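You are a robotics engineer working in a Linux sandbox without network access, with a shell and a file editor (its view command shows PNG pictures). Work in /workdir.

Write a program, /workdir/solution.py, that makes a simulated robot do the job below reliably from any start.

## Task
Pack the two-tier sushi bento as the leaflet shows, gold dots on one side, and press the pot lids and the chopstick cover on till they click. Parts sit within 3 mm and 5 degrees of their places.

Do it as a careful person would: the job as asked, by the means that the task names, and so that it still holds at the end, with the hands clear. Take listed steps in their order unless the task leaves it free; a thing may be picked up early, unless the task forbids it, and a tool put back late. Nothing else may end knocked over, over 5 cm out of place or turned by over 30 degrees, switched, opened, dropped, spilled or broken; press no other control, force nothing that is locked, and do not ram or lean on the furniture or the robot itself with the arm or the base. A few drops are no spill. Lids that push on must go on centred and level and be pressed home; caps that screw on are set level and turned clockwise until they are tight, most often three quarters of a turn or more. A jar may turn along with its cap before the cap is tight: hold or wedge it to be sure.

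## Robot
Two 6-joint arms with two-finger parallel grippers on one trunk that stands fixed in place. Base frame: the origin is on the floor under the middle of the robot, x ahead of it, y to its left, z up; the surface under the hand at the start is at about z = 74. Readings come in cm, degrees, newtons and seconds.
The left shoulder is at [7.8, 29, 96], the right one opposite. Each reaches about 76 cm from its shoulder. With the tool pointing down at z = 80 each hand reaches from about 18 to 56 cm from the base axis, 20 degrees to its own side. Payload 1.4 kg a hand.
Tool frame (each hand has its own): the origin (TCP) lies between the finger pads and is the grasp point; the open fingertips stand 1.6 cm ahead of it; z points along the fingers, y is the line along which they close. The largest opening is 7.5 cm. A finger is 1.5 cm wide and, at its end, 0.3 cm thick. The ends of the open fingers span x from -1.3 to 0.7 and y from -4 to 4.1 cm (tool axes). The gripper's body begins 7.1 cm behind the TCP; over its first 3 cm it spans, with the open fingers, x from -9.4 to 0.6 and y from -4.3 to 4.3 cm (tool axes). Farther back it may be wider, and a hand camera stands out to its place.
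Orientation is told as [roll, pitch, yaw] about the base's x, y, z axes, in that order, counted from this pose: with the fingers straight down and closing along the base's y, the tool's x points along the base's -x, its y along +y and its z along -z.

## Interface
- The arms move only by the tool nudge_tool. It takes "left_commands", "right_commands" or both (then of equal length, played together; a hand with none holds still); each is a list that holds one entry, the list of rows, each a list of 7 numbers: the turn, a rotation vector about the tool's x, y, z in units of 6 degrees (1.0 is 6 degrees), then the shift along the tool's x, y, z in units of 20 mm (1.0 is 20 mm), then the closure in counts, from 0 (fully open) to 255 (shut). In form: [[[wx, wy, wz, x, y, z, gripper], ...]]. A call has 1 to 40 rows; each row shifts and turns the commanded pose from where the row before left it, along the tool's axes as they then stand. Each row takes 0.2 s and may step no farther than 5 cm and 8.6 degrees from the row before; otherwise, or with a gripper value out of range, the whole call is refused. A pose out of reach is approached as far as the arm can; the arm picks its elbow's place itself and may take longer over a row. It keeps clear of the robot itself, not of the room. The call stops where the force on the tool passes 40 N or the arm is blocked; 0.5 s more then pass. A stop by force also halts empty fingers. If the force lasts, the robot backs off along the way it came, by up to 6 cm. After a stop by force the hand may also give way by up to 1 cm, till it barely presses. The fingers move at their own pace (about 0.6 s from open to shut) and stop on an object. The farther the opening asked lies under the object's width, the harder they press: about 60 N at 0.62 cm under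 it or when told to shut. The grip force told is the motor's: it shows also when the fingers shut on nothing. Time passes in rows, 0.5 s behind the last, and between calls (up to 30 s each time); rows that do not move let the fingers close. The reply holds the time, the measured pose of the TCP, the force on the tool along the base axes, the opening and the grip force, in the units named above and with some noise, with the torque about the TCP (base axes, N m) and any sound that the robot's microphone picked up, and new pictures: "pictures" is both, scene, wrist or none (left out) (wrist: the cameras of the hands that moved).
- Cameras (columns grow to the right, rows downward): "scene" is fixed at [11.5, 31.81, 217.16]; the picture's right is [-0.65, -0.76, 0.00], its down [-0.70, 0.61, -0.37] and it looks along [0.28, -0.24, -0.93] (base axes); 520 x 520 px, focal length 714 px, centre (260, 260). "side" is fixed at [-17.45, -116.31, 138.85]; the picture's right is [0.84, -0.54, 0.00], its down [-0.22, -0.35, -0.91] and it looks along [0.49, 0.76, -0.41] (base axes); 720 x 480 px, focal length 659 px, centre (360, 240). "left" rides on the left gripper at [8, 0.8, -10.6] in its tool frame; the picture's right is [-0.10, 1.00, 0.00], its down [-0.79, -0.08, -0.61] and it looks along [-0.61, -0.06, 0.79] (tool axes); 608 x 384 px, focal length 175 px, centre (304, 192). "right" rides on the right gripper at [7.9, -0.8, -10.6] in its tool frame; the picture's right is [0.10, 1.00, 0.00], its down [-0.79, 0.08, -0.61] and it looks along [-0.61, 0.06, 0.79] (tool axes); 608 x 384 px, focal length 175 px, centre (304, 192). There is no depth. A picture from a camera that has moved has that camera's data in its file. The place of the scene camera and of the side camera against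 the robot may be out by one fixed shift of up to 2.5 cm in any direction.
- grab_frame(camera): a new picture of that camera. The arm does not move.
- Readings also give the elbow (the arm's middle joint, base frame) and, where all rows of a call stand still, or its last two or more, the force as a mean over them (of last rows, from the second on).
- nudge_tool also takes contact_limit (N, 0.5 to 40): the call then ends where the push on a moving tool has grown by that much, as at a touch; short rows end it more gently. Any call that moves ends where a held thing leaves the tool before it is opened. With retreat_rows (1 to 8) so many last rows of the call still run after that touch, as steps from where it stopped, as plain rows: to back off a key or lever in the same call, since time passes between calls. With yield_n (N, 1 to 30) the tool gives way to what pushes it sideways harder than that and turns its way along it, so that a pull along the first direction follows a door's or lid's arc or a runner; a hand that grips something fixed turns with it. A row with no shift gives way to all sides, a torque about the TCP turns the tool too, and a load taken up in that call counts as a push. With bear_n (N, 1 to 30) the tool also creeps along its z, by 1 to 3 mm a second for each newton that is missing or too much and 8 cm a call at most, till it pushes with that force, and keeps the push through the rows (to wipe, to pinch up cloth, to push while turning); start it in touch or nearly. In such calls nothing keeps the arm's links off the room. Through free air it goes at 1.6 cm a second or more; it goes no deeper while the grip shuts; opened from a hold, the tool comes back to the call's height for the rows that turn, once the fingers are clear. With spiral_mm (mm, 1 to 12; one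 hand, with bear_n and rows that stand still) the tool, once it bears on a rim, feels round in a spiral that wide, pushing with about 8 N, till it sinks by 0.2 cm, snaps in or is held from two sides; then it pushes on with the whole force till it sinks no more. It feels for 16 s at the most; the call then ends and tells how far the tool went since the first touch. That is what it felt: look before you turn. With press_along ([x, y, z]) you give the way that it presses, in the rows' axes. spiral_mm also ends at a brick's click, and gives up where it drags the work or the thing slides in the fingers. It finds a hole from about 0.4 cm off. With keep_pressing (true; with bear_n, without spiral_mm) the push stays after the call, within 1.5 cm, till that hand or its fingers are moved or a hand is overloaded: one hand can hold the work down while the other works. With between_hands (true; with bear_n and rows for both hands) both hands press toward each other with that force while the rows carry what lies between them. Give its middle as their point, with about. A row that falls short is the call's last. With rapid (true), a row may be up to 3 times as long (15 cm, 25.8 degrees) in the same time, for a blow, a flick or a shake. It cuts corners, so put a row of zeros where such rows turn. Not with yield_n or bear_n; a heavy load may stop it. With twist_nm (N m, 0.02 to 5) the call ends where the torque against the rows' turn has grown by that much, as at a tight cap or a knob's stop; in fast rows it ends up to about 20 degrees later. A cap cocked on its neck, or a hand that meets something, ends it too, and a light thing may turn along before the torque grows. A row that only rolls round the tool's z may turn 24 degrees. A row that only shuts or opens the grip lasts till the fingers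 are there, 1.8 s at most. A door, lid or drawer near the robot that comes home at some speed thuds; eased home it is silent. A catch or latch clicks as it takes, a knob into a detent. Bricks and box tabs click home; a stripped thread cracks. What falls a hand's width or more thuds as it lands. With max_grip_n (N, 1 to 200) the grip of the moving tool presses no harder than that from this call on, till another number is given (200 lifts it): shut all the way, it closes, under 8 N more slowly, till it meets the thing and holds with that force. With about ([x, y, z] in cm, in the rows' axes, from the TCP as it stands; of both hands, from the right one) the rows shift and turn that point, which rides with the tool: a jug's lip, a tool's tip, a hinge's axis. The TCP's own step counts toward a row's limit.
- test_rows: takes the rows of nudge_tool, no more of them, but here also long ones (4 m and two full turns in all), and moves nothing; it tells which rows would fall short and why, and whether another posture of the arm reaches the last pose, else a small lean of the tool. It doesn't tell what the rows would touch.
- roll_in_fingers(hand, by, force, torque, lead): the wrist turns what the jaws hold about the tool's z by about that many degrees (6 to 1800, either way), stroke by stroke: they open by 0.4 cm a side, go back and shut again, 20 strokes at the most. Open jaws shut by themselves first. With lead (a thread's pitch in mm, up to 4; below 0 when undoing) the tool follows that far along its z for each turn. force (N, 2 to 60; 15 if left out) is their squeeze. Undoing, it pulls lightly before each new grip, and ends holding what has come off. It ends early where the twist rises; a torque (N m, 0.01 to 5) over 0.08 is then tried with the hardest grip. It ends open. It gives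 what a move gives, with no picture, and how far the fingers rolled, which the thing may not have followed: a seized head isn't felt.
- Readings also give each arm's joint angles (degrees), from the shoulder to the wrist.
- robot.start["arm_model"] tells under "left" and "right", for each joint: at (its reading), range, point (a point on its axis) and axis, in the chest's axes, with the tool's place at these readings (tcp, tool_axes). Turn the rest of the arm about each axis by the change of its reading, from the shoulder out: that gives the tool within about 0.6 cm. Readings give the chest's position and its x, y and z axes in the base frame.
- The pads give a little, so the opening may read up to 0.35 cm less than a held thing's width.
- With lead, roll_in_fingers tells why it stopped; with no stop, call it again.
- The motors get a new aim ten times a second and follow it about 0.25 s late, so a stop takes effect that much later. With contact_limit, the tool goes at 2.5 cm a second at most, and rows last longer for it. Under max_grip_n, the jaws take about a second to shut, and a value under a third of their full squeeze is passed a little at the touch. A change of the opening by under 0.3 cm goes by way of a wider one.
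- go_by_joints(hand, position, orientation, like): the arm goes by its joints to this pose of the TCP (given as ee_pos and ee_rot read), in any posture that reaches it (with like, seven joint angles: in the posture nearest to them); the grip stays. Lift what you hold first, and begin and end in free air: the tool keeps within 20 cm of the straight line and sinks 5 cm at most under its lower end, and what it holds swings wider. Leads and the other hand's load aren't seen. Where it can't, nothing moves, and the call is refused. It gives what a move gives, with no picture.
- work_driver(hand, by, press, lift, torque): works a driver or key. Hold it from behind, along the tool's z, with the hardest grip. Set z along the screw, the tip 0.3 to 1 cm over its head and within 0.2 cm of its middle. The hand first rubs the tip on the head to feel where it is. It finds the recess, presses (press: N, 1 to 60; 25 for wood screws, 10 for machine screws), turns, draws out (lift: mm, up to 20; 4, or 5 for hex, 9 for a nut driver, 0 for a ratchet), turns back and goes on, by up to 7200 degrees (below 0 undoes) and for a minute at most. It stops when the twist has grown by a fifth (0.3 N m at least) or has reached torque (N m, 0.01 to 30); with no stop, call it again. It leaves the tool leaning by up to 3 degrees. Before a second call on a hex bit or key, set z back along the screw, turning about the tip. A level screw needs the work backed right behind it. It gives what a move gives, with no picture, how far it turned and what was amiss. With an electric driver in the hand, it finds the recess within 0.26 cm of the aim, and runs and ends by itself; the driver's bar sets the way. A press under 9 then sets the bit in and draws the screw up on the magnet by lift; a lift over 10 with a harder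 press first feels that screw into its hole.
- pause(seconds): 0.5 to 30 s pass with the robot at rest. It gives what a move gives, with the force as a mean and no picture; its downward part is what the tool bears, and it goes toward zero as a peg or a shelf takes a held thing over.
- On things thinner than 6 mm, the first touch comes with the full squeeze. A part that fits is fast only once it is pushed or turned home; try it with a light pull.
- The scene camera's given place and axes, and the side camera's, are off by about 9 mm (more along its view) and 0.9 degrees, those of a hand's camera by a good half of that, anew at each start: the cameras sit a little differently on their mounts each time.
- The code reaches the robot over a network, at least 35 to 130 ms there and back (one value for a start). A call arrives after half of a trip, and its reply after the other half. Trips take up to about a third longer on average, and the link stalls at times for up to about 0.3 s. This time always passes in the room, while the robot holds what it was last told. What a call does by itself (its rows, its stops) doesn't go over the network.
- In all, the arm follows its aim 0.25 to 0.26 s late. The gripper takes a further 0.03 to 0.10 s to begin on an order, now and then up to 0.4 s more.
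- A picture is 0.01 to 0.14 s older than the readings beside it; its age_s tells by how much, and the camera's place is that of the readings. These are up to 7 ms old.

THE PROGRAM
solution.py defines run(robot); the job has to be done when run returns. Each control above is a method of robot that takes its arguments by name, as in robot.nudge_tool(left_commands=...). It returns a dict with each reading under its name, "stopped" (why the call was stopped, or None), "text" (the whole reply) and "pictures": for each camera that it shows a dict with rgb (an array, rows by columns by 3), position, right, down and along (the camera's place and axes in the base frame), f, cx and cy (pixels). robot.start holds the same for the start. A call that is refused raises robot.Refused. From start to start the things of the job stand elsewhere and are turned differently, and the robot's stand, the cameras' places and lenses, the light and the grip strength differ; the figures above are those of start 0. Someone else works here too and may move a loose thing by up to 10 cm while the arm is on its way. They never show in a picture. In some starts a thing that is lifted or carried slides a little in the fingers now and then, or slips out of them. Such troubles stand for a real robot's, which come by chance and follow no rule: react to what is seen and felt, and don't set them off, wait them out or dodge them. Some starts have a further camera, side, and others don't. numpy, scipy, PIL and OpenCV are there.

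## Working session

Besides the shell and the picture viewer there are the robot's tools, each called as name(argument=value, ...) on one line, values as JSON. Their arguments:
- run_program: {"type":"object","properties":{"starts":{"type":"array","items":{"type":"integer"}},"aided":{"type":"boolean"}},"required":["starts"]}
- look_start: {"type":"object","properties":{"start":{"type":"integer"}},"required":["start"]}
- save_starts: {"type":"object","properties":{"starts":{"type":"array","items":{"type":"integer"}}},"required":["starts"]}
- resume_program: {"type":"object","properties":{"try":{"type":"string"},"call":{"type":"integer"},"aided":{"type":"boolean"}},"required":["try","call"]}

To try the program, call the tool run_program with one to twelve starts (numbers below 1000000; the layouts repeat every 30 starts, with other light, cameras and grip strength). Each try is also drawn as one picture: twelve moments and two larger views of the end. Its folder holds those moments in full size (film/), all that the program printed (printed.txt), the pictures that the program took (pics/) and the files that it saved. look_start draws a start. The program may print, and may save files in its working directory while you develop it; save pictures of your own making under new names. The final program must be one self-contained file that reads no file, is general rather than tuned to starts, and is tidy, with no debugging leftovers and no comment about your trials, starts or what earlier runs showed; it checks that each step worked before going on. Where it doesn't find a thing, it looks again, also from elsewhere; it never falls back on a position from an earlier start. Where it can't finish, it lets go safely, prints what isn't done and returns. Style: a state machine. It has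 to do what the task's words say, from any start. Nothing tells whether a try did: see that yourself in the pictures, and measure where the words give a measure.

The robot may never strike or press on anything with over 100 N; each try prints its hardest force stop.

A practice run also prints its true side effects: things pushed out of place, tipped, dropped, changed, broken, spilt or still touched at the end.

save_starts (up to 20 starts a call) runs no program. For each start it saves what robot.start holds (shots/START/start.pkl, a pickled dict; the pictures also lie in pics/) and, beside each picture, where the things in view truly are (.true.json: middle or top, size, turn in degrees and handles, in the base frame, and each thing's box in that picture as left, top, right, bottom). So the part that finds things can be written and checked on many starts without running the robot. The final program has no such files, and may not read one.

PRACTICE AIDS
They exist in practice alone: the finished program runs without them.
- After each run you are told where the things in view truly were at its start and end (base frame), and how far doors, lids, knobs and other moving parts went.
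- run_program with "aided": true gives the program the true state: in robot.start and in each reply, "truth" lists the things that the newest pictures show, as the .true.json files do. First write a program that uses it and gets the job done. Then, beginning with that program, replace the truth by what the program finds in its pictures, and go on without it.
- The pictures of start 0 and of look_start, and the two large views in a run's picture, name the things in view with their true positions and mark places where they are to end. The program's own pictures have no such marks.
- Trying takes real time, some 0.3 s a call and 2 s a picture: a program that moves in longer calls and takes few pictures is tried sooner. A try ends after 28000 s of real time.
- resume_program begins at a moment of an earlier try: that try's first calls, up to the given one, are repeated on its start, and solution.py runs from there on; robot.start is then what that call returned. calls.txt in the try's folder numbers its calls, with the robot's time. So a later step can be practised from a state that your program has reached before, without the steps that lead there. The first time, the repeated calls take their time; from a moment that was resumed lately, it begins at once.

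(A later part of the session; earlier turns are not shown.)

```bash
cd /workdir && cat m/c_vision.py m/f_sight.py
```

```text
# -------------------------------------------------------------------------------------- colours

# For each colour, in a picture balanced to white paper and to the table's brightness: the mean and
# the spread of log brightness, of log red over green and of log green over blue, and how common it is.
COLOURS = {
    'table': (4.65, 0.22, 0.23, 0.35, 0.05, 0.06, 30),
    'sheen': (4.88, 0.12, 0.10, 0.13, 0.04, 0.05, 3),
    'black': (3.60, 0.02, -0.01, 0.45, 0.05, 0.05, 5),
    'glare': (4.50, 0.0, -0.01, 0.35, 0.035, 0.035, 1),
    'red': (4.70, 0.98, 0.12, 0.35, 0.20, 0.09, 4),
    'pink': (5.00, 0.52, 0.03, 0.25, 0.16, 0.05, 0.5),
    'green': (4.35, -0.27, 0.78, 0.35, 0.09, 0.17, 1),
    'nori': (3.78, -0.01, 0.18, 0.30, 0.08, 0.09, 0.5),
    'rice': (5.18, 0.10, 0.23, 0.16, 0.045, 0.06, 1),
    'cream': (5.25, 0.02, 0.11, 0.20, 0.04, 0.04, 1),
    'white': (5.22, 0.0, 0.0, 0.24, 0.025, 0.025, 5),
    'gold': (4.85, 0.27, 0.92, 0.35, 0.09, 0.22, 0.5),
    'bamboo': (5.15, 0.19, 0.33, 0.20, 0.045, 0.07, 1),
    'carrot': (5.28, 0.50, 0.70, 0.17, 0.12, 0.20, 0.3),
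    'avocado': (5.13, -0.21, 0.72, 0.16, 0.08, 0.22, 0.3),
    'cabbage': (5.15, 0.95, -0.66, 0.18, 0.30, 0.24, 0.3),
}
TABLE_LEVEL, SHADES = 85.0, 64


def tones(rgb):
    logs = np.log(rgb + 10.0)
    return np.stack([logs.max(-1), logs[..., 0] - logs[..., 1], logs[..., 1] - logs[..., 2]], -1)


def colour_tables():
    """For each cell of a grid over the square roots of r, g and b: how likely each colour is, and how
    well the cell fits each colour if that may lie in shade."""
    levels = ((np.arange(SHADES) + 0.5) * 18 / SHADES) ** 2
    grid = tones(np.stack(np.meshgrid(levels, levels, levels, indexing='ij'), -1).reshape(-1, 3))
    odds, fits = {}, {}
    for name, (*mean, light, red, blue, share) in COLOURS.items():
        sigma = np.array([light, red, blue])
        odds[name] = share / sigma.prod() * (1 + (((grid - mean) / sigma) ** 2).sum(1) / 8) ** -5.5
        shade = np.clip(grid[:, :1] - mean[0], -1.1, 0)
        shaded = tones(np.maximum(np.exp(mean[0] - np.array([0, mean[1], mean[1] + mean[2]])
                                         - max(0, -mean[1], -mean[1] - mean[2])) - 10, 0) * np.exp(1.1 * shade))
        fits[name] = np.exp(-(((grid - shaded) / (sigma + [0, 0.03, 0.03])) ** 2).sum(1) / 6).astype(np.float32)
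    total = sum(odds.values()) + 0.5
    return {name: (value / total).astype(np.float32) for name, value in odds.items()}, fits


COLOUR_ODDS, COLOUR_FITS = colour_tables()


def colour_gain(pictures):
    """The gains that make a camera show white things grey and the table at its usual brightness."""
    pixels = np.vstack([cv2.blur(picture['rgb'], (3, 3))[::3, ::3].reshape(-1, 3) for picture in pictures])
    pixels = pixels[pixels.max(1) < 245].astype(np.float32)
    cast, bins = np.log((pixels[:, :2] + 1) / (pixels[:, 1:] + 1)), np.arange(-0.12, 0.2, 0.005)
    counts = np.histogram2d(*cast.T, bins, weights=pixels[:, 1] ** 4)[0]
    red, blue = bins[list(np.unravel_index(cv2.GaussianBlur(counts, (0, 0), 2).argmax(), counts.shape))] + 0.0025
    gain = np.exp([-red, 0, blue])
    table = np.abs(tones(pixels * gain)[:, 1:] - COLOURS['table'][1:3]).max(1) < 0.06
    return (gain * TABLE_LEVEL / np.median(pixels[table & (pixels[:, 1] > 30), 1])).astype(np.float32)


def balanced(rgb, gain):
    """The picture with these gains; a channel that is overexposed is at least as bright as the others."""
    result = rgb.astype(np.float32) * gain
    return np.where(rgb > 248, result.max(2, keepdims=True), result)


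def sample(image, pixels, outside=0.0):
    pixels = np.clip(pixels, -1000, 5000).astype(np.float32)
    return cv2.remap(image, pixels[..., 0], pixels[..., 1], cv2.INTER_LINEAR, borderValue=outside)


class View:
    """A picture. pose is where its camera was; clear is 1 where the gripper is not in the way."""

    def __init__(self, picture, gain, pose):
        self.rgb = cv2.GaussianBlur(balanced(picture['rgb'], gain), (0, 0), 0.5)
        self.focal = picture['f']
        self.centre = np.array([picture['cx'], picture['cy']]) - 0.5
        self.pose = pose
        self.clear = np.zeros(self.rgb.shape[:2], np.float32)
        self.clear[2:-2, 2:-2] = 1
        shade = np.minimum(np.sqrt(self.rgb) * (SHADES / 18), SHADES - 1).astype(np.int32)
        self.cell = (shade[..., 0] * SHADES + shade[..., 1]) * SHADES + shade[..., 2]
        self.maps = {}

    def shows(self, colours):
        """How likely each pixel is to have one of the colours."""
        if colours not in self.maps:
            self.maps[colours] = sum(COLOUR_ODDS[name][self.cell] for name in colours)
            if colours == WOOD:
                self.maps[colours] *= self.stands_out()
        return self.maps[colours]

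    def may_show(self, colours):
        """Like shows, but also for the colours in shade."""
        if ('shaded', colours) not in self.maps:
            fits = [0.6 * COLOUR_FITS[name][self.cell] for name in colours if name in COLOUR_FITS]
            self.maps['shaded', colours] = np.max(fits + [self.shows(colours)], 0)
        return self.maps['shaded', colours]

    def stands_out(self):
        """How much yellower and lighter than its surroundings a narrow thing is at each pixel."""
        light = np.log(np.clip(self.rgb @ np.float32([0.5, 1, -0.5]), 0, None) + 10)
        size = 27 if self.focal < 400 else 11
        return np.clip(cv2.morphologyEx(light, cv2.MORPH_TOPHAT, np.ones((size, size), np.uint8)) * 5 - 0.5, 0, 1)

    def pixels(self, points):
        """The pixels of points given in the camera's frame."""
        return points[..., :2] / np.maximum(points[..., 2:], 1e-3) * self.focal + self.centre

    def project(self, points):
        return self.pixels(place(inverse(self.pose), points))

    def without(self, parts):
        """The view with these parts hidden."""
        view = copy.copy(self)
        view.clear = self.clear.copy()
        for part in parts:
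            points = place(inverse(self.pose) @ part.world(), part.kind.body.corners)
            if points[:, 2].max() > 2:
                view.cover(np.c_[points[:, :2], np.maximum(points[:, 2], 1)], 0)
        return view

    def cover(self, points, grow):
        """Marks the hull of these points, given in the camera's frame, as hidden."""
        hull = cv2.convexHull(np.clip(self.pixels(points), -3000, 3000).round().astype(np.int32))
        cv2.fillConvexPoly(self.clear, hull, 0)
        cv2.polylines(self.clear, [hull], True, 0, 2 * grow + 1)


# ------------------------------------------------------------------------------ fitting outlines

Fit = namedtuple('Fit', 'step information seen share')
EDGE_NOISE, EDGE_BIAS = 0.6, 0.2


def outline_points(view, outline, relative):
    """Points along a silhouette, a few pixels apart, and for each the way along it, outside on its right."""
    eye = inverse(relative)[:3, 3]
    edges = outline.solid.silhouette(eye)
    height = edges[:, :, 2].mean(1)
    edges = edges[(height >= outline.low) & (height <= outline.high)]
    start, along = edges[:, 0], edges[:, 1] - edges[:, 0]
    across = np.cross(start - eye, along)
    spans = norm(across) / (norm(start - eye) * norm(start + along - eye)) * view.focal
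    marks = np.r_[0, np.cumsum(spans)]
    at = np.arange(1.0, marks[-1], max(2.5, marks[-1] / 160))
    k = np.searchsorted(marks, at) - 1
    side = np.sign(((start - outline.solid.centre) * across).sum(1))
    return start[k] + along[k] * ((at - marks[k]) / spans[k])[:, None], along[k] * side[k, None]


def find_edges(view, colours, pixels, normals, reach):
    """Along each normal, how far off the colours end, and how sure that is."""
    offsets = np.arange(-reach - 2.5, reach + 2.6, 0.5)
    lines = pixels[:, None] + normals[:, None] * offsets[:, None]
    rgb = sample(view.rgb, lines)
    inside, outside = (cv2.blur(sample(image, lines), (3, 1)) for image in (view.may_show(colours), view.shows(colours)))
    change = rgb[:, 7:-3] - rgb[:, 3:-7]
    if colours in (BLACK, RED):
        change -= 0.75 * change.mean(2, keepdims=True)
    slope, offsets = norm(change), offsets[5:-5]
    peak = slope >= cv2.dilate(slope, np.ones((1, 3), np.uint8))
    sure = peak * slope / (slope + 10) * np.clip(1.5 * inside[:, 1:-9], 0, 1) * (1 - 0.8 * outside[:, 9:-1])
    sure *= cv2.erode(sample(view.clear, lines), np.ones((1, 7), np.uint8))[:, 5:-5] > 0.99
    best = (sure * np.exp(-0.5 * (offsets / reach) ** 2)).argmax(1)
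    rows = np.arange(len(best))
    weight = np.clip(slope - 0.6 * slope[rows, best, None], 0, None) + 1e-6
    weight *= np.abs(offsets - offsets[best, None]) <= 1.5
    return (weight * offsets).sum(1) / weight.sum(1), np.clip(3 * sure[rows, best] - 0.3, 0, 1)


def pixel_jacobian(view, relative, points, normals):
    """How far each point moves along its normal for a step of the part in its own axes."""
    seen = place(relative, points)
    gradient = np.c_[normals, -(normals * seen[:, :2]).sum(1) / seen[:, 2]] * view.focal / seen[:, 2:]
    gradient = gradient @ relative[:3, :3]
    return np.c_[gradient, np.cross(points, gradient)]


def fit_outlines(view, contours, relative, prior, start, reaches):
    """Moves a part, from relative @ pose_of(start) in the camera's frame, till its outlines lie on the
    picture's edges. contours(pose) gives the colours, points and directions of each visible outline;
    prior is the covariance of the step. The edges of one outline may share a small bias."""
    step, stiffness = start, np.linalg.inv(prior)
    for reach in reaches:
        pose, found = relative @ pose_of(step), []
        for colours, points, along in contours(pose):
            pixels = view.pixels(place(pose, points))
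            keep = (place(pose, points)[:, 2] > 2) & (sample(view.clear, pixels[None])[0] > 0.99)
            if keep.sum() < 3:
                continue
            points, pixels = points[keep], pixels[keep]
            normals = np.cross(place(pose, points), along[keep] @ pose[:3, :3].T)[:, :2]
            normals /= norm(normals)[:, None]
            offset, sure = find_edges(view, colours, pixels, normals, reach)
            angle = np.arctan2(normals[:, 1], normals[:, 0])[:, None]
            bias = np.c_[np.cos(angle * [0, 1, 2]), np.sin(angle * [1, 2])] * EDGE_BIAS
            found.append((points, normals, pixels + normals * offset[:, None], sure, bias))
        if not found:
            return Fit(step, np.zeros((6, 6)), 0, 0.0)
        for scale in (reach / 2, reach / 3, reach / 4):
            pose = relative @ pose_of(step)
            information, pull, hits = np.zeros((6, 6)), np.zeros(6), []
            for points, normals, targets, sure, bias in found:
                miss = ((targets - view.pixels(place(pose, points))) * normals).sum(1)
                weight = sure / (1 + (miss / max(scale, 0.7)) ** 2) ** 2 / EDGE_NOISE ** 2
                columns = np.c_[pixel_jacobian(view, pose, points, normals), miss]
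                shared = (bias.T * weight) @ columns
                sums = (columns.T * weight) @ columns - shared.T @ np.linalg.solve(
                    (bias.T * weight) @ bias + np.eye(5), shared)
                information += sums[:6, :6]
                pull += sums[:6, 6]
                hits.append(sure * (np.abs(miss) < 1.2))
            step = step_of(pose_of(step) @ pose_of(np.linalg.solve(information + stiffness, pull - stiffness @ step)))
    hits = np.concatenate(hits)
    return Fit(step, information, len(hits), hits.mean())


# ------------------------------------------------------------------------------ searching the table

Hit = namedtuple('Hit', 'score x y yaw')


def ground_map(views, colours, heights, xs, ys):
    """For a grid over the table, how much each cell shows the colours at all these heights, and
    whether it was seen; the views count the more the finer they are."""
    total, weights = 0.0, 1e-9
    for view in views:
        member, weight = 1.0, 1.0
        for z in heights:
            origin = place(inverse(view.pose), np.array([[0, 0, z]]))[0].astype(np.float32)
            axes = view.pose[:3, :3].astype(np.float32)
            points = origin + xs[None, :, None] * axes[0] + ys[:, None, None] * axes[1]
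            pixels = view.pixels(points)
            member = np.minimum(member, sample(view.shows(colours), pixels))
            weight = np.minimum(weight, sample(view.clear, pixels))
        weight = weight * view.focal ** 2 * (view.pose[2, 3] - z) / norm(points) ** 3
        total, weights = total + member * weight, weights + weight
    seen = np.minimum(weights / 8, 1)
    return (total / weights * seen).astype(np.float32), seen.astype(np.float32)


def stencil(patch, yaw, cell, half):
    """A patch, turned, as a filter on the grid."""
    mask = np.zeros((2 * half + 1, 2 * half + 1), np.uint8).repeat(4, 0).repeat(4, 1)
    for polygon, value in ((patch.area, 255), (patch.hole, 0)):
        if polygon is not None:
            corners = (polygon @ turn('z', yaw)[:2, :2].T / cell + half) * 4 + 1.5
            cv2.fillPoly(mask, [(corners * 16).round().astype(np.int32)], value, shift=4)
    mask = cv2.resize(mask.astype(np.float32), None, fx=0.25, fy=0.25, interpolation=cv2.INTER_AREA)
    return mask / mask.sum()


def search(views, kind, floor, low, high, yaws=None, count=1):
    """The best places for a part that stands at this height with its middle between low and high."""
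    size = max(norm(patch.area).max() for patch in kind.patches)
    cell = 0.45 if size > 10 else 0.22
    half = math.ceil(size / cell) + 1
    xs, ys = (np.arange(a - half * cell, b + (half + 1) * cell, cell, np.float32) for a, b in zip(low, high))
    maps = [ground_map(views, patch.colours, [floor + z for z in patch.heights], xs, ys) for patch in kind.patches]
    if yaws is None:
        yaws = np.arange(0, kind.period or 1, 50 / size)
    best, best_yaw = 0.0, 0.0
    for yaw in yaws:
        score = 1.0
        for patch, (member, seen) in zip(kind.patches, maps):
            mask = stencil(patch, yaw, cell, half)
            member, seen = (cv2.matchTemplate(image, mask, cv2.TM_CCORR) for image in (member, seen))
            score = score * (member if patch.wanted else seen - member) / np.maximum(seen, 0.6)
        best, best_yaw = np.maximum(score, best), np.where(score > best, yaw, best_yaw)
    hits = []
    for _ in range(count):
        row, column = np.unravel_index(best.argmax(), best.shape)
        hits.append(Hit(float(best[row, column]), float(xs[column + half]), float(ys[row + half]), best_yaw[row, column]))
        taken = rounded(kind.plan, 1.0) @ turn('z', hits[-1].yaw)[:2, :2].T / cell + (column, row)
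        cv2.fillPoly(best, [taken.round().astype(np.int32)], 0)
    return hits


# ------------------------------------------------------------------------- keeping track by sight

def rest_spread(kind):
    """How well the pose of a part is known that was found lying about; food may lie on a mat or on its edge."""
    if kind in (*MAKI.values(), ROLL, BALL):
        return spread(0.5, 0.3, 8, 8)
    if kind in (DIVIDER, CHOPSTICK):
        return spread(0.5, 0.1, 1.5, 4)
    return spread(0.5, 0.03, 0.2, 4)


def rest_height(kind):
    return TABLE + {DIVIDER: 0.4, CHOPSTICK: 1.2}.get(kind, 0.3 if kind in (*MAKI.values(), ROLL, BALL) else 0.0)


def measure(model, view, camera, part):
    """Fits a part's outlines in a view, and tells how surprising the result is."""
    relative, _, prior = model.relation(part, camera)
    doubt = math.sqrt(np.trace(prior[:3, :3]) / 2)
    blur = doubt * view.focal / norm(relative[:3, 3])
    start, view.pose, pose = np.zeros(6), camera.world(), part.world()
    if blur > 4 and lean_of(pose) < 25:
        turned = min(3 * math.sqrt(prior[5, 5]) / DEG, part.kind.period / 2)
        yaws = yaw_of(pose) + np.linspace(-turned, turned, 1 + 2 * int(turned * part.kind.radius / 40))
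        rivals = [other for other in model.parts if other.kind is part.kind and other is not part]
        reach = min([3 * doubt] + [norm(other.world()[:2, 3] - pose[:2, 3]) / 2 for other in rivals])
        hit = search([view], part.kind, pose[2, 3], pose[:2, 3] - reach, pose[:2, 3] + reach,
                     yaws if len(yaws) > 1 else [yaw_of(pose)])[0]
        if hit.score > 0.25:
            found = upright(hit.x, hit.y, pose[2, 3], hit.yaw) @ turn('z', -yaw_of(pose)) @ shift(*-pose[:3, 3]) @ pose
            start = step_of(inverse(pose) @ found)
    fit = model.fit(view, camera, part, start, (9, 6, 4, 3, 2) if blur > 2 else (5, 3, 2))
    surprise = fit.step @ np.linalg.solve(prior, fit.step)
    log('    match', part, fit.seen, '%.2f' % fit.share, 'chi %.0f' % surprise, 'blur %.1f' % blur, fit.step * [1, 1, 1, 57, 57, 57])  #D
    return fit, surprise


def match(model, view, camera, part, least=0.5):
    """Corrects the model by a part's outlines in a view. Tells whether they are where the model
    allows, or gives None if too little of them is in sight."""
    fit, surprise = measure(model, view, camera, part)
    if fit.seen < 15:
        return None
    if fit.share < least or surprise > 25:
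        return False
    model.absorb(part, camera, fit)
    read_mark(model, view, camera, part)
    return True


def track(model, view, camera, part):
    """Like match, but allows that the part has been pushed a little, or has slid in the fingers."""
    result = match(model, view, camera, part)
    held = isinstance(part.parent, Tool)
    for size in (0.4, 1.5) if held else (0.4, 1.5, 4.0):
        if result is False:
            covariance = model.covariance.copy()
            lean = min(10 * size, 15) if held or part.kind.radius < 6 else 0
            model.loosen(part, spread(size, size if held else 0.3 if lean else 0, lean, 25 * size / part.kind.radius))
            result = bool(match(model, view, camera, part, 0.6))
            if not result:
                model.covariance = covariance
    return result


def read_mark(model, view, camera, part):
    """Gathers evidence on which way round a part lies, and turns it in the model if need be."""
    mark, view.pose = part.kind.mark, camera.world()
    if mark is None:
        return
    for sense in (1, -1):
        pose = part.world() @ turn('z', 90 - 90 * sense)
        points = place(pose, mark.points)
        sight = view.pose[:3, 3] - points.mean(0)
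        pixels = view.project(points)[None]
        sharp = sight @ pose[:3, :3] @ mark.facing / norm(sight) ** 2 * view.focal > 3
        if sharp and sample(view.clear, pixels).min() > 0.99 and model.visible(part, view.pose[:3, 3], points).all():
            part.facing += sense * np.clip(sample(view.shows(mark.colours), pixels).mean() * 3 - 1, -1, 1)
    if part.facing < 0:
        part.spin(180)
        part.facing *= -1
```

```bash
cd /workdir && cat m/d_world.py m/e_arm.py
```

```text
# ------------------------------------------------------------------------------ the world model

def frame(node):
    return node.world() if node else np.eye(4)


class Node:
    """Something with an uncertain pose in the frame of its parent."""

    def __init__(self, model, parent, pose, sigma):
        self.model, self.parent, self.pose = model, parent, pose
        self.span = model.add(self, sigma)

    def world(self):
        return frame(self.parent) @ self.pose

    def jacobian(self):
        """The step, in the world's axes, that each unknown of the model gives this node."""
        result = self.parent.jacobian() if self.parent else np.zeros((6, len(self.model.covariance)))
        result[:, self.span] += self.own_jacobian()
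        return result

    def own_jacobian(self):
        return adjoint(self.world())

    def correct(self, change):
        self.pose = self.pose @ pose_of(change)

    def put(self, parent, pose, sigma):
        """Forgets what was known, and takes this pose in the world, fixed to this parent."""
        self.parent = parent
        self.pose = inverse(frame(parent)) @ pose
        self.model.forget(self.span, sigma)


class Part(Node):
    def __init__(self, model, kind, pose, sigma):
        super().__init__(model, None, pose, sigma)
        self.kind, self.facing = kind, 0.0
        model.parts.append(self)

    def __str__(self):
        return self.kind.name

    def spin(self, degrees):
        """Turns its own axes about their z."""
        self.pose = self.pose @ turn('z', degrees)
        change, covariance = adjoint(turn('z', -degrees)), self.model.covariance
        covariance[self.span] = change @ covariance[self.span]
        covariance[:, self.span] = covariance[:, self.span] @ change.T


class Tool(Node):
    """A hand's true pose. Its joints are off by a fixed amount, by sag and by their play, yet the
    fingertips are read nearly right in the middle of the arm's range."""

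    OFFSET = [0.1, 1, 1, 3.5, 3, 5]
    SAG = [0.4, 0.4, 0.4, 0.4]
    PLAY = [0.3, 0.15, 0.15, 0.2, 0.2, 0.3]

    def __init__(self, model, foot):
        stand = Node(model, None, shift(*foot, SHOULDER_HEIGHT), spread(1.5, 0.7, 0.8, 1.2))
        super().__init__(model, stand, np.eye(4), self.OFFSET + self.SAG + self.PLAY)
        self.foot, self.errors = foot, np.zeros(self.span.stop - self.span.start)
        self.reading = self.angles = self.twists = None
        self.read(shift(foot[0] + 35, foot[1], TABLE + 6) @ DOWN)
        model.absorb(self, None, Fit(np.zeros(6), np.diag([10.0] * 3 + [0.0] * 3), 0, 0))

    def mixing(self, q):
        """How the errors add up at the joints."""
        forearm, hand = np.sin(np.cumsum(q[1:4])[1:] * DEG)
        levers = [np.sin(q[1] * DEG) + forearm - 1.4, 2 * (forearm - 0.9), 2 * hand, 2 * np.sin(q[4] * DEG)]
        return np.c_[np.eye(6), np.eye(6)[:, 1:5] * levers, np.eye(6)]

    def read(self, pose):
        """Takes a new reading; the joints that have moved lie anywhere in their play again."""
        angles = backward(self.foot, pose)
        travel = np.full(6, 99.0) if self.angles is None else np.abs(angles - self.angles)
        kept = np.exp(-travel / 1.0 - travel.max() / 10)
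        self.errors[-6:] *= kept
        self.model.fade(slice(self.span.stop - 6, self.span.stop), kept, self.PLAY)
        self.reading, self.angles = pose, angles
        self.correct(0.0)

    def correct(self, change):
        self.errors += change
        true, twists = forward((0, 0), self.angles + self.mixing(self.angles) @ self.errors)
        lower = shift(z=-SHOULDER_HEIGHT)
        self.pose = lower @ true @ inverse(forward(self.foot, self.angles)[0]) @ self.reading
        self.twists = adjoint(lower) @ twists @ self.mixing(self.angles) * DEG

    def own_jacobian(self):
        return adjoint(self.parent.world()) @ self.twists

    def angles_for(self, poses):
        """About what the joints read with the tool truly at these poses."""
        return backward((0, 0), shift(z=SHOULDER_HEIGHT) @ inverse(self.parent.world()) @ poses) - self.errors[:6]

    def reading_for(self, pose):
        angles = self.angles_for(pose)
        return forward(self.foot, angles - self.mixing(angles)[:, 6:] @ self.errors[6:])[0]

    def pose_at(self, angles):
        true = forward((0, 0), angles + self.mixing(angles) @ self.errors)[0]
        return self.parent.world() @ shift(z=-SHOULDER_HEIGHT) @ true


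class Model:
    """All nodes with their joint covariance: a Kalman filter over poses."""

    def __init__(self):
        self.nodes, self.parts = [], []
        self.covariance = np.zeros((0, 0))

    def add(self, node, sigma):
        span = slice(len(self.covariance), len(self.covariance) + len(sigma))
        self.covariance = np.pad(self.covariance, (0, len(sigma)))
        self.nodes.append(node)
        self.forget(span, sigma)
        return span

    def fade(self, span, kept, sigma):
        self.covariance[span] *= kept[:, None]
        self.covariance[:, span] *= kept
        self.covariance[span, span] += np.diag((1 - kept ** 2) * np.square(sigma))

    def forget(self, span, sigma):
        self.fade(span, np.zeros(len(sigma)), sigma)

    def hand_over(self, node, parent):
        """Fixes a node to another parent, keeping what is known of its pose."""
        pose, jacobian, _ = self.relation(node, parent)
        self.covariance[node.span] = jacobian @ self.covariance
        self.covariance[:, node.span] = self.covariance @ jacobian.T
        node.parent, node.pose = parent, pose

    def loosen(self, node, sigma):
        self.covariance[node.span, node.span] += np.diag(np.square(sigma))

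    def relation(self, node, other):
        """The node's pose in the other's frame, its jacobian in the node's axes and its covariance."""
        pose = node.world()
        jacobian = adjoint(inverse(pose)) @ (node.jacobian() - (other.jacobian() if other else 0))
        return inverse(frame(other)) @ pose, jacobian, jacobian @ self.covariance @ jacobian.T + 1e-9 * np.eye(6)

    def absorb(self, node, other, fit):
        """Corrects all nodes by a fit of this node in the other's frame."""
        relative, jacobian, prior = self.relation(node, other)
        gain = self.covariance @ jacobian.T @ np.linalg.inv(prior)
        target = relative @ pose_of(fit.step)
        for _ in range(2):
            change = gain @ step_of(inverse(node.world()) @ frame(other) @ target)
            for each in self.nodes:
                if change[each.span].any():
                    each.correct(change[each.span])
        self.covariance -= gain @ (prior - np.linalg.inv(np.linalg.inv(prior) + fit.information)) @ gain.T
        self.covariance = (self.covariance + self.covariance.T) / 2

    def visible(self, part, eye, points):
        """Which points of a part's outline the other parts leave free; all in the world's frame."""
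        free = np.ones(len(points), bool)
        middle = points.mean(0)
        size, sight = norm(points - middle).max(), (middle - eye) / norm(middle - eye)
        for other in self.parts:
            if other is part:
                continue
            pose = other.world()
            if norm(np.cross(pose[:3, 3] - eye, sight)) > size + other.kind.radius + other.kind.height:
                continue
            local = place(inverse(pose), np.vstack([eye, points + (eye - points) / norm(eye - points)[:, None] * 0.4]))
            for block in other.kind.blocks:
                free &= ~block.hides(local[0], local[1:], 0.12)
        return free

    def fit(self, view, camera, part, start, reaches):
        """Fits the part's outlines in a view."""
        relative, _, prior = self.relation(part, camera)
        view.pose = camera.world()

        def contours(pose):
            for outline in part.kind.outlines:
                points, along = outline_points(view, outline, pose)
                if len(points) > 2:
                    free = self.visible(part, view.pose[:3, 3], place(view.pose @ pose, points))
                    if free.any():
                        yield outline.colours, points[free], along[free]

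        return fit_outlines(view, contours, relative, prior, start, reaches)


# ------------------------------------------------------------------------------------ the hands

def finger_edges(width):
    """Points on the edges of both fingers in the tool's frame, and the way along them."""
    points, along = [], []
    for side in (-1, 1):
        for line, sense in ((FINGER_BACK, -side), (FINGER_FACE, side)):
            line = (line + [0, width / 2, 0]) * [1, side, 1]
            for a, b in zip(line, line[1:]):
                count = max(3, int(norm(b - a) / 0.15))
                points += [a + (b - a) * (k + 0.5) / count for k in range(count)]
                along += [(b - a) * sense] * count
    return np.array(points), np.array(along)


def hide_gripper(view, tool, width):
    """Marks the gripper in a hand camera's view; tool is the tool's pose in the camera's frame."""
    mirror = -np.sign(inverse(tool)[1, 3])
    for side in (-1, 1):
        finger = np.vstack([FINGER_BACK, FINGER_FACE, [[0.6, 2.6, -7], [-7, 0.4, -5.5], [-7, 2.6, -7]]])
        for piece in ([0, 1, 3, 4, 5], [1, 2, 5, 6, 7, 8, 9]):
            view.cover(place(tool, (finger[piece] + [0, width / 2, 0]) * [1, side, 1]), 2)
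    view.cover(place(tool, np.array([[0.7, mirror * (y - width / 2), z] for y in (-2.6, 3.6) for z in (-5.6, -8)])), 2)
    view.cover(place(tool, np.array([[0.7, y, z] for y in (-4.6, 4.6) for z in (-6.9, -13)])), 2)


def fit_fingers(model, pictures, gain, camera, width):
    """Finds a hand camera's mount from the fingers, which stay sharp in the mean of its pictures."""
    view = View(dict(pictures[0], rgb=np.mean([picture['rgb'] for picture in pictures], 0)), gain, camera.world())
    light = np.log(cv2.GaussianBlur(view.rgb.mean(2), (0, 0), 1.2) + 15)
    view.maps['finger',] = np.clip((cv2.dilate(light, np.ones((9, 9), np.uint8)) - light) * 5, 0, 1)
    relative, _, prior = model.relation(camera.parent, camera)
    points, along = finger_edges(width)
    seen = place(relative, points[::3])
    normals = np.cross(seen, along[::3] @ relative[:3, :3].T)[:, :2]
    normals *= 3 / norm(normals)[:, None]
    shifts = np.mgrid[-1.2:1.21:0.12, -1.2:1.21:0.12, -2.2:2.21:0.2].reshape(3, -1).T
    pixels = view.pixels(seen + shifts[:, None])
    contrast = np.clip(sample(light, pixels + normals) - sample(light, pixels - normals), -0.3, 0.3).mean(1)
    start = np.r_[shifts[contrast.argmax()] @ relative[:3, :3], 0, 0, 0]
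    fit = fit_outlines(view, lambda pose: [(('finger',), points, along)], relative, prior, start, (4, 3, 2, 2))
    if fit.share > 0.5:
        model.absorb(camera.parent, camera, fit)
    return fit.share > 0.5


# ------------------------------------------------------------------------------------- the arms

# Joint angles at which an arm is out of the overhead camera's view, and out of the other arm's way.
ASIDE = np.array([-85, -20, 105, 85, 0, 0])
REST = {'right': ASIDE, 'left': np.array([12, -35, 112, 88, 0, 0])}


class Trouble(Exception):
    """Something did not go as planned."""


def camera_pose(picture):
    pose = shift(*picture['position'])
    pose[:3, :3] = Rotation.from_matrix(np.array([picture[axis] for axis in ('right', 'down', 'along')]).T).as_matrix()
    return pose


def miss(pose, goal):
    """How far a pose is from a goal: sideways, upward and in degrees."""
    offset = pose[:3, 3] - goal[:3, 3]
    return norm(offset[:2]), offset[2], norm(step_of(inverse(goal) @ pose)[3:]) / DEG


class Arm:
    """One arm with its hand and camera. Poses are true ones, as far as the model knows them; aim is
    the commanded pose, which the soft joints trail."""

    def __init__(self, robot, model, side):
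        self.robot, self.side = robot, side
        self.foot = (6.0, 30.0 if side == 'left' else -30.0)
        self.tool = Tool(model, self.foot)
        self.take(robot.start)
        self.aim, self.opening = self.tool.reading, WIDEST
        mount = inverse(self.aim) @ camera_pose(robot.start['pictures'][side])
        self.camera = Node(model, self.tool, mount, spread(0.3, 0.6, 0.5, 0.5))
        self.gain = self.held = None

    def take(self, reply):
        pose = shift(*reply[self.side + '_ee_pos'])
        pose[:3, :3] = Rotation.from_euler('xyz', reply[self.side + '_ee_rot'], degrees=True).as_matrix()
        self.tool.read(pose @ DOWN)
        self.reply, self.width = reply, reply[self.side + '_width']

    def pose(self):
        return self.tool.world()

    def play(self, aims, hold=1, **options):
        """Commands these poses, one a row, and holds the last for some rows. Tells why it stopped, if it did."""
        rows, closure = [], float(np.clip(255 * (1 - self.opening / WIDEST), 0, 255))
        for aim in list(aims) + [aims[-1] if aims else self.aim] * hold:
            step = step_of(inverse(self.aim) @ aim)
            rows.append([*map(float, step[3:] / (6 * DEG)), *map(float, step[:3] / 2), closure])
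            self.aim = aim
        for first in range(0, len(rows), 40):
            self.take(self.robot.nudge_tool(**{self.side + '_commands': [rows[first:first + 40]]}, **options))
            if self.reply['stopped']:
                self.aim = self.tool.reading
                return self.reply['stopped']
        return None

    def move(self, aims, hold=1, **options):
        stopped = self.play(aims, hold, **options)
        if stopped:
            raise Trouble(f'the {self.side} arm stopped: {stopped}')

    def swing(self, waypoints):
        """Goes through free air by way of these joint angles."""
        aims = [self.aim]
        for q in waypoints:
            start = backward(self.foot, aims[-1])
            poses = [forward(self.foot, between)[0] for between in np.linspace(start, q, 7)]
            steps = np.array([step_of(inverse(a) @ b) for a, b in zip(poses, poses[1:])])
            count = math.ceil(6 * max(norm(steps[:, :3]).max() / 3, norm(steps[:, 3:]).max() / (7 * DEG)) + 1e-6)
            aims += [forward(self.foot, between)[0] for between in np.linspace(start, q, count + 1)[1:]]
        self.move(aims[1:])
        log('  swing', self.side, len(aims), self.tool.angles, 'lead', self.aim[:3, 3] - self.tool.reading[:3, 3])  #D

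    def line(self, pose, pace):
        """The aims that take the tool straight to a pose, with the aim as far ahead as it is now."""
        end = self.tool.reading_for(pose) @ inverse(self.tool.reading) @ self.aim
        step = step_of(inverse(self.aim) @ end)
        count = math.ceil(max(norm(step[:3]) / pace, norm(step[3:]) / (4 * DEG)) + 1e-6)
        angles = backward(self.foot, np.array([self.aim @ pose_of(step * (k + 1) / count) for k in range(count)]))
        return [forward(self.foot, q)[0] for q in np.clip(angles, JOINT_LOW, JOINT_HIGH)]

    def slide(self, pose, pace=1.0):
        self.move(self.line(pose, pace))

    def settle(self, pose, sideways=0.05, upward=0.1, tries=8):
        """Corrects the aim till the tool is at the pose."""
        for _ in range(tries):
            aside, above, turned = miss(self.pose(), pose)
            log('    settle', step_of(inverse(pose) @ self.pose()) * [1, 1, 1, 57, 57, 57])  #D
            if aside < sideways and abs(above) < upward and turned < 8 * sideways:
                return
            if miss(self.tool.reading, self.aim)[0] > 1.5 or abs(miss(self.tool.reading, self.aim)[1]) > 2.0:
                raise Trouble(f'the {self.side} hand is held back')
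            self.slide(pose)

    def descend(self, pose, height):
        """Goes down over a pose till it is that high above it, or meets something. Tells whether it got there."""
        above, forces = miss(self.pose(), pose)[1], [self.reply[self.side + '_force'][2]]
        while above > height + 0.15:
            self.slide(shift(z=max(above - 0.6, height)) @ pose, 0.4)
            before, above, lead = above, miss(self.pose(), pose)[1], miss(self.tool.reading, self.aim)[1]
            forces.append(self.reply[self.side + '_force'][2])
            log('    descend %.2f aside %.2f lead %.2f' % (above, miss(self.pose(), pose)[0], lead), self.reply[self.side + '_force'])  #D
            if lead > 1.3 or (before - above < 0.3 and lead > 0.6 and forces[-1] > np.median(forces[:-1]) + 2.5):
                self.move([shift(z=(lead - 0.35) * k / 2) @ self.aim for k in (1, 2)])
                return False
        return True

    def open(self, opening):
        self.opening = min(opening, WIDEST)
        self.move([], 3)

    def shut(self, squeeze):
        self.opening = 0.0
        self.move([], 6, max_grip_n=squeeze)

    def picture(self):
        self.move([], 1, pictures='wrist')
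        return self.reply['pictures'][self.side]

    def view(self, picture):
        view = View(picture, self.gain, self.camera.world())
        hide_gripper(view, inverse(self.camera.pose), self.width)
        return view
```

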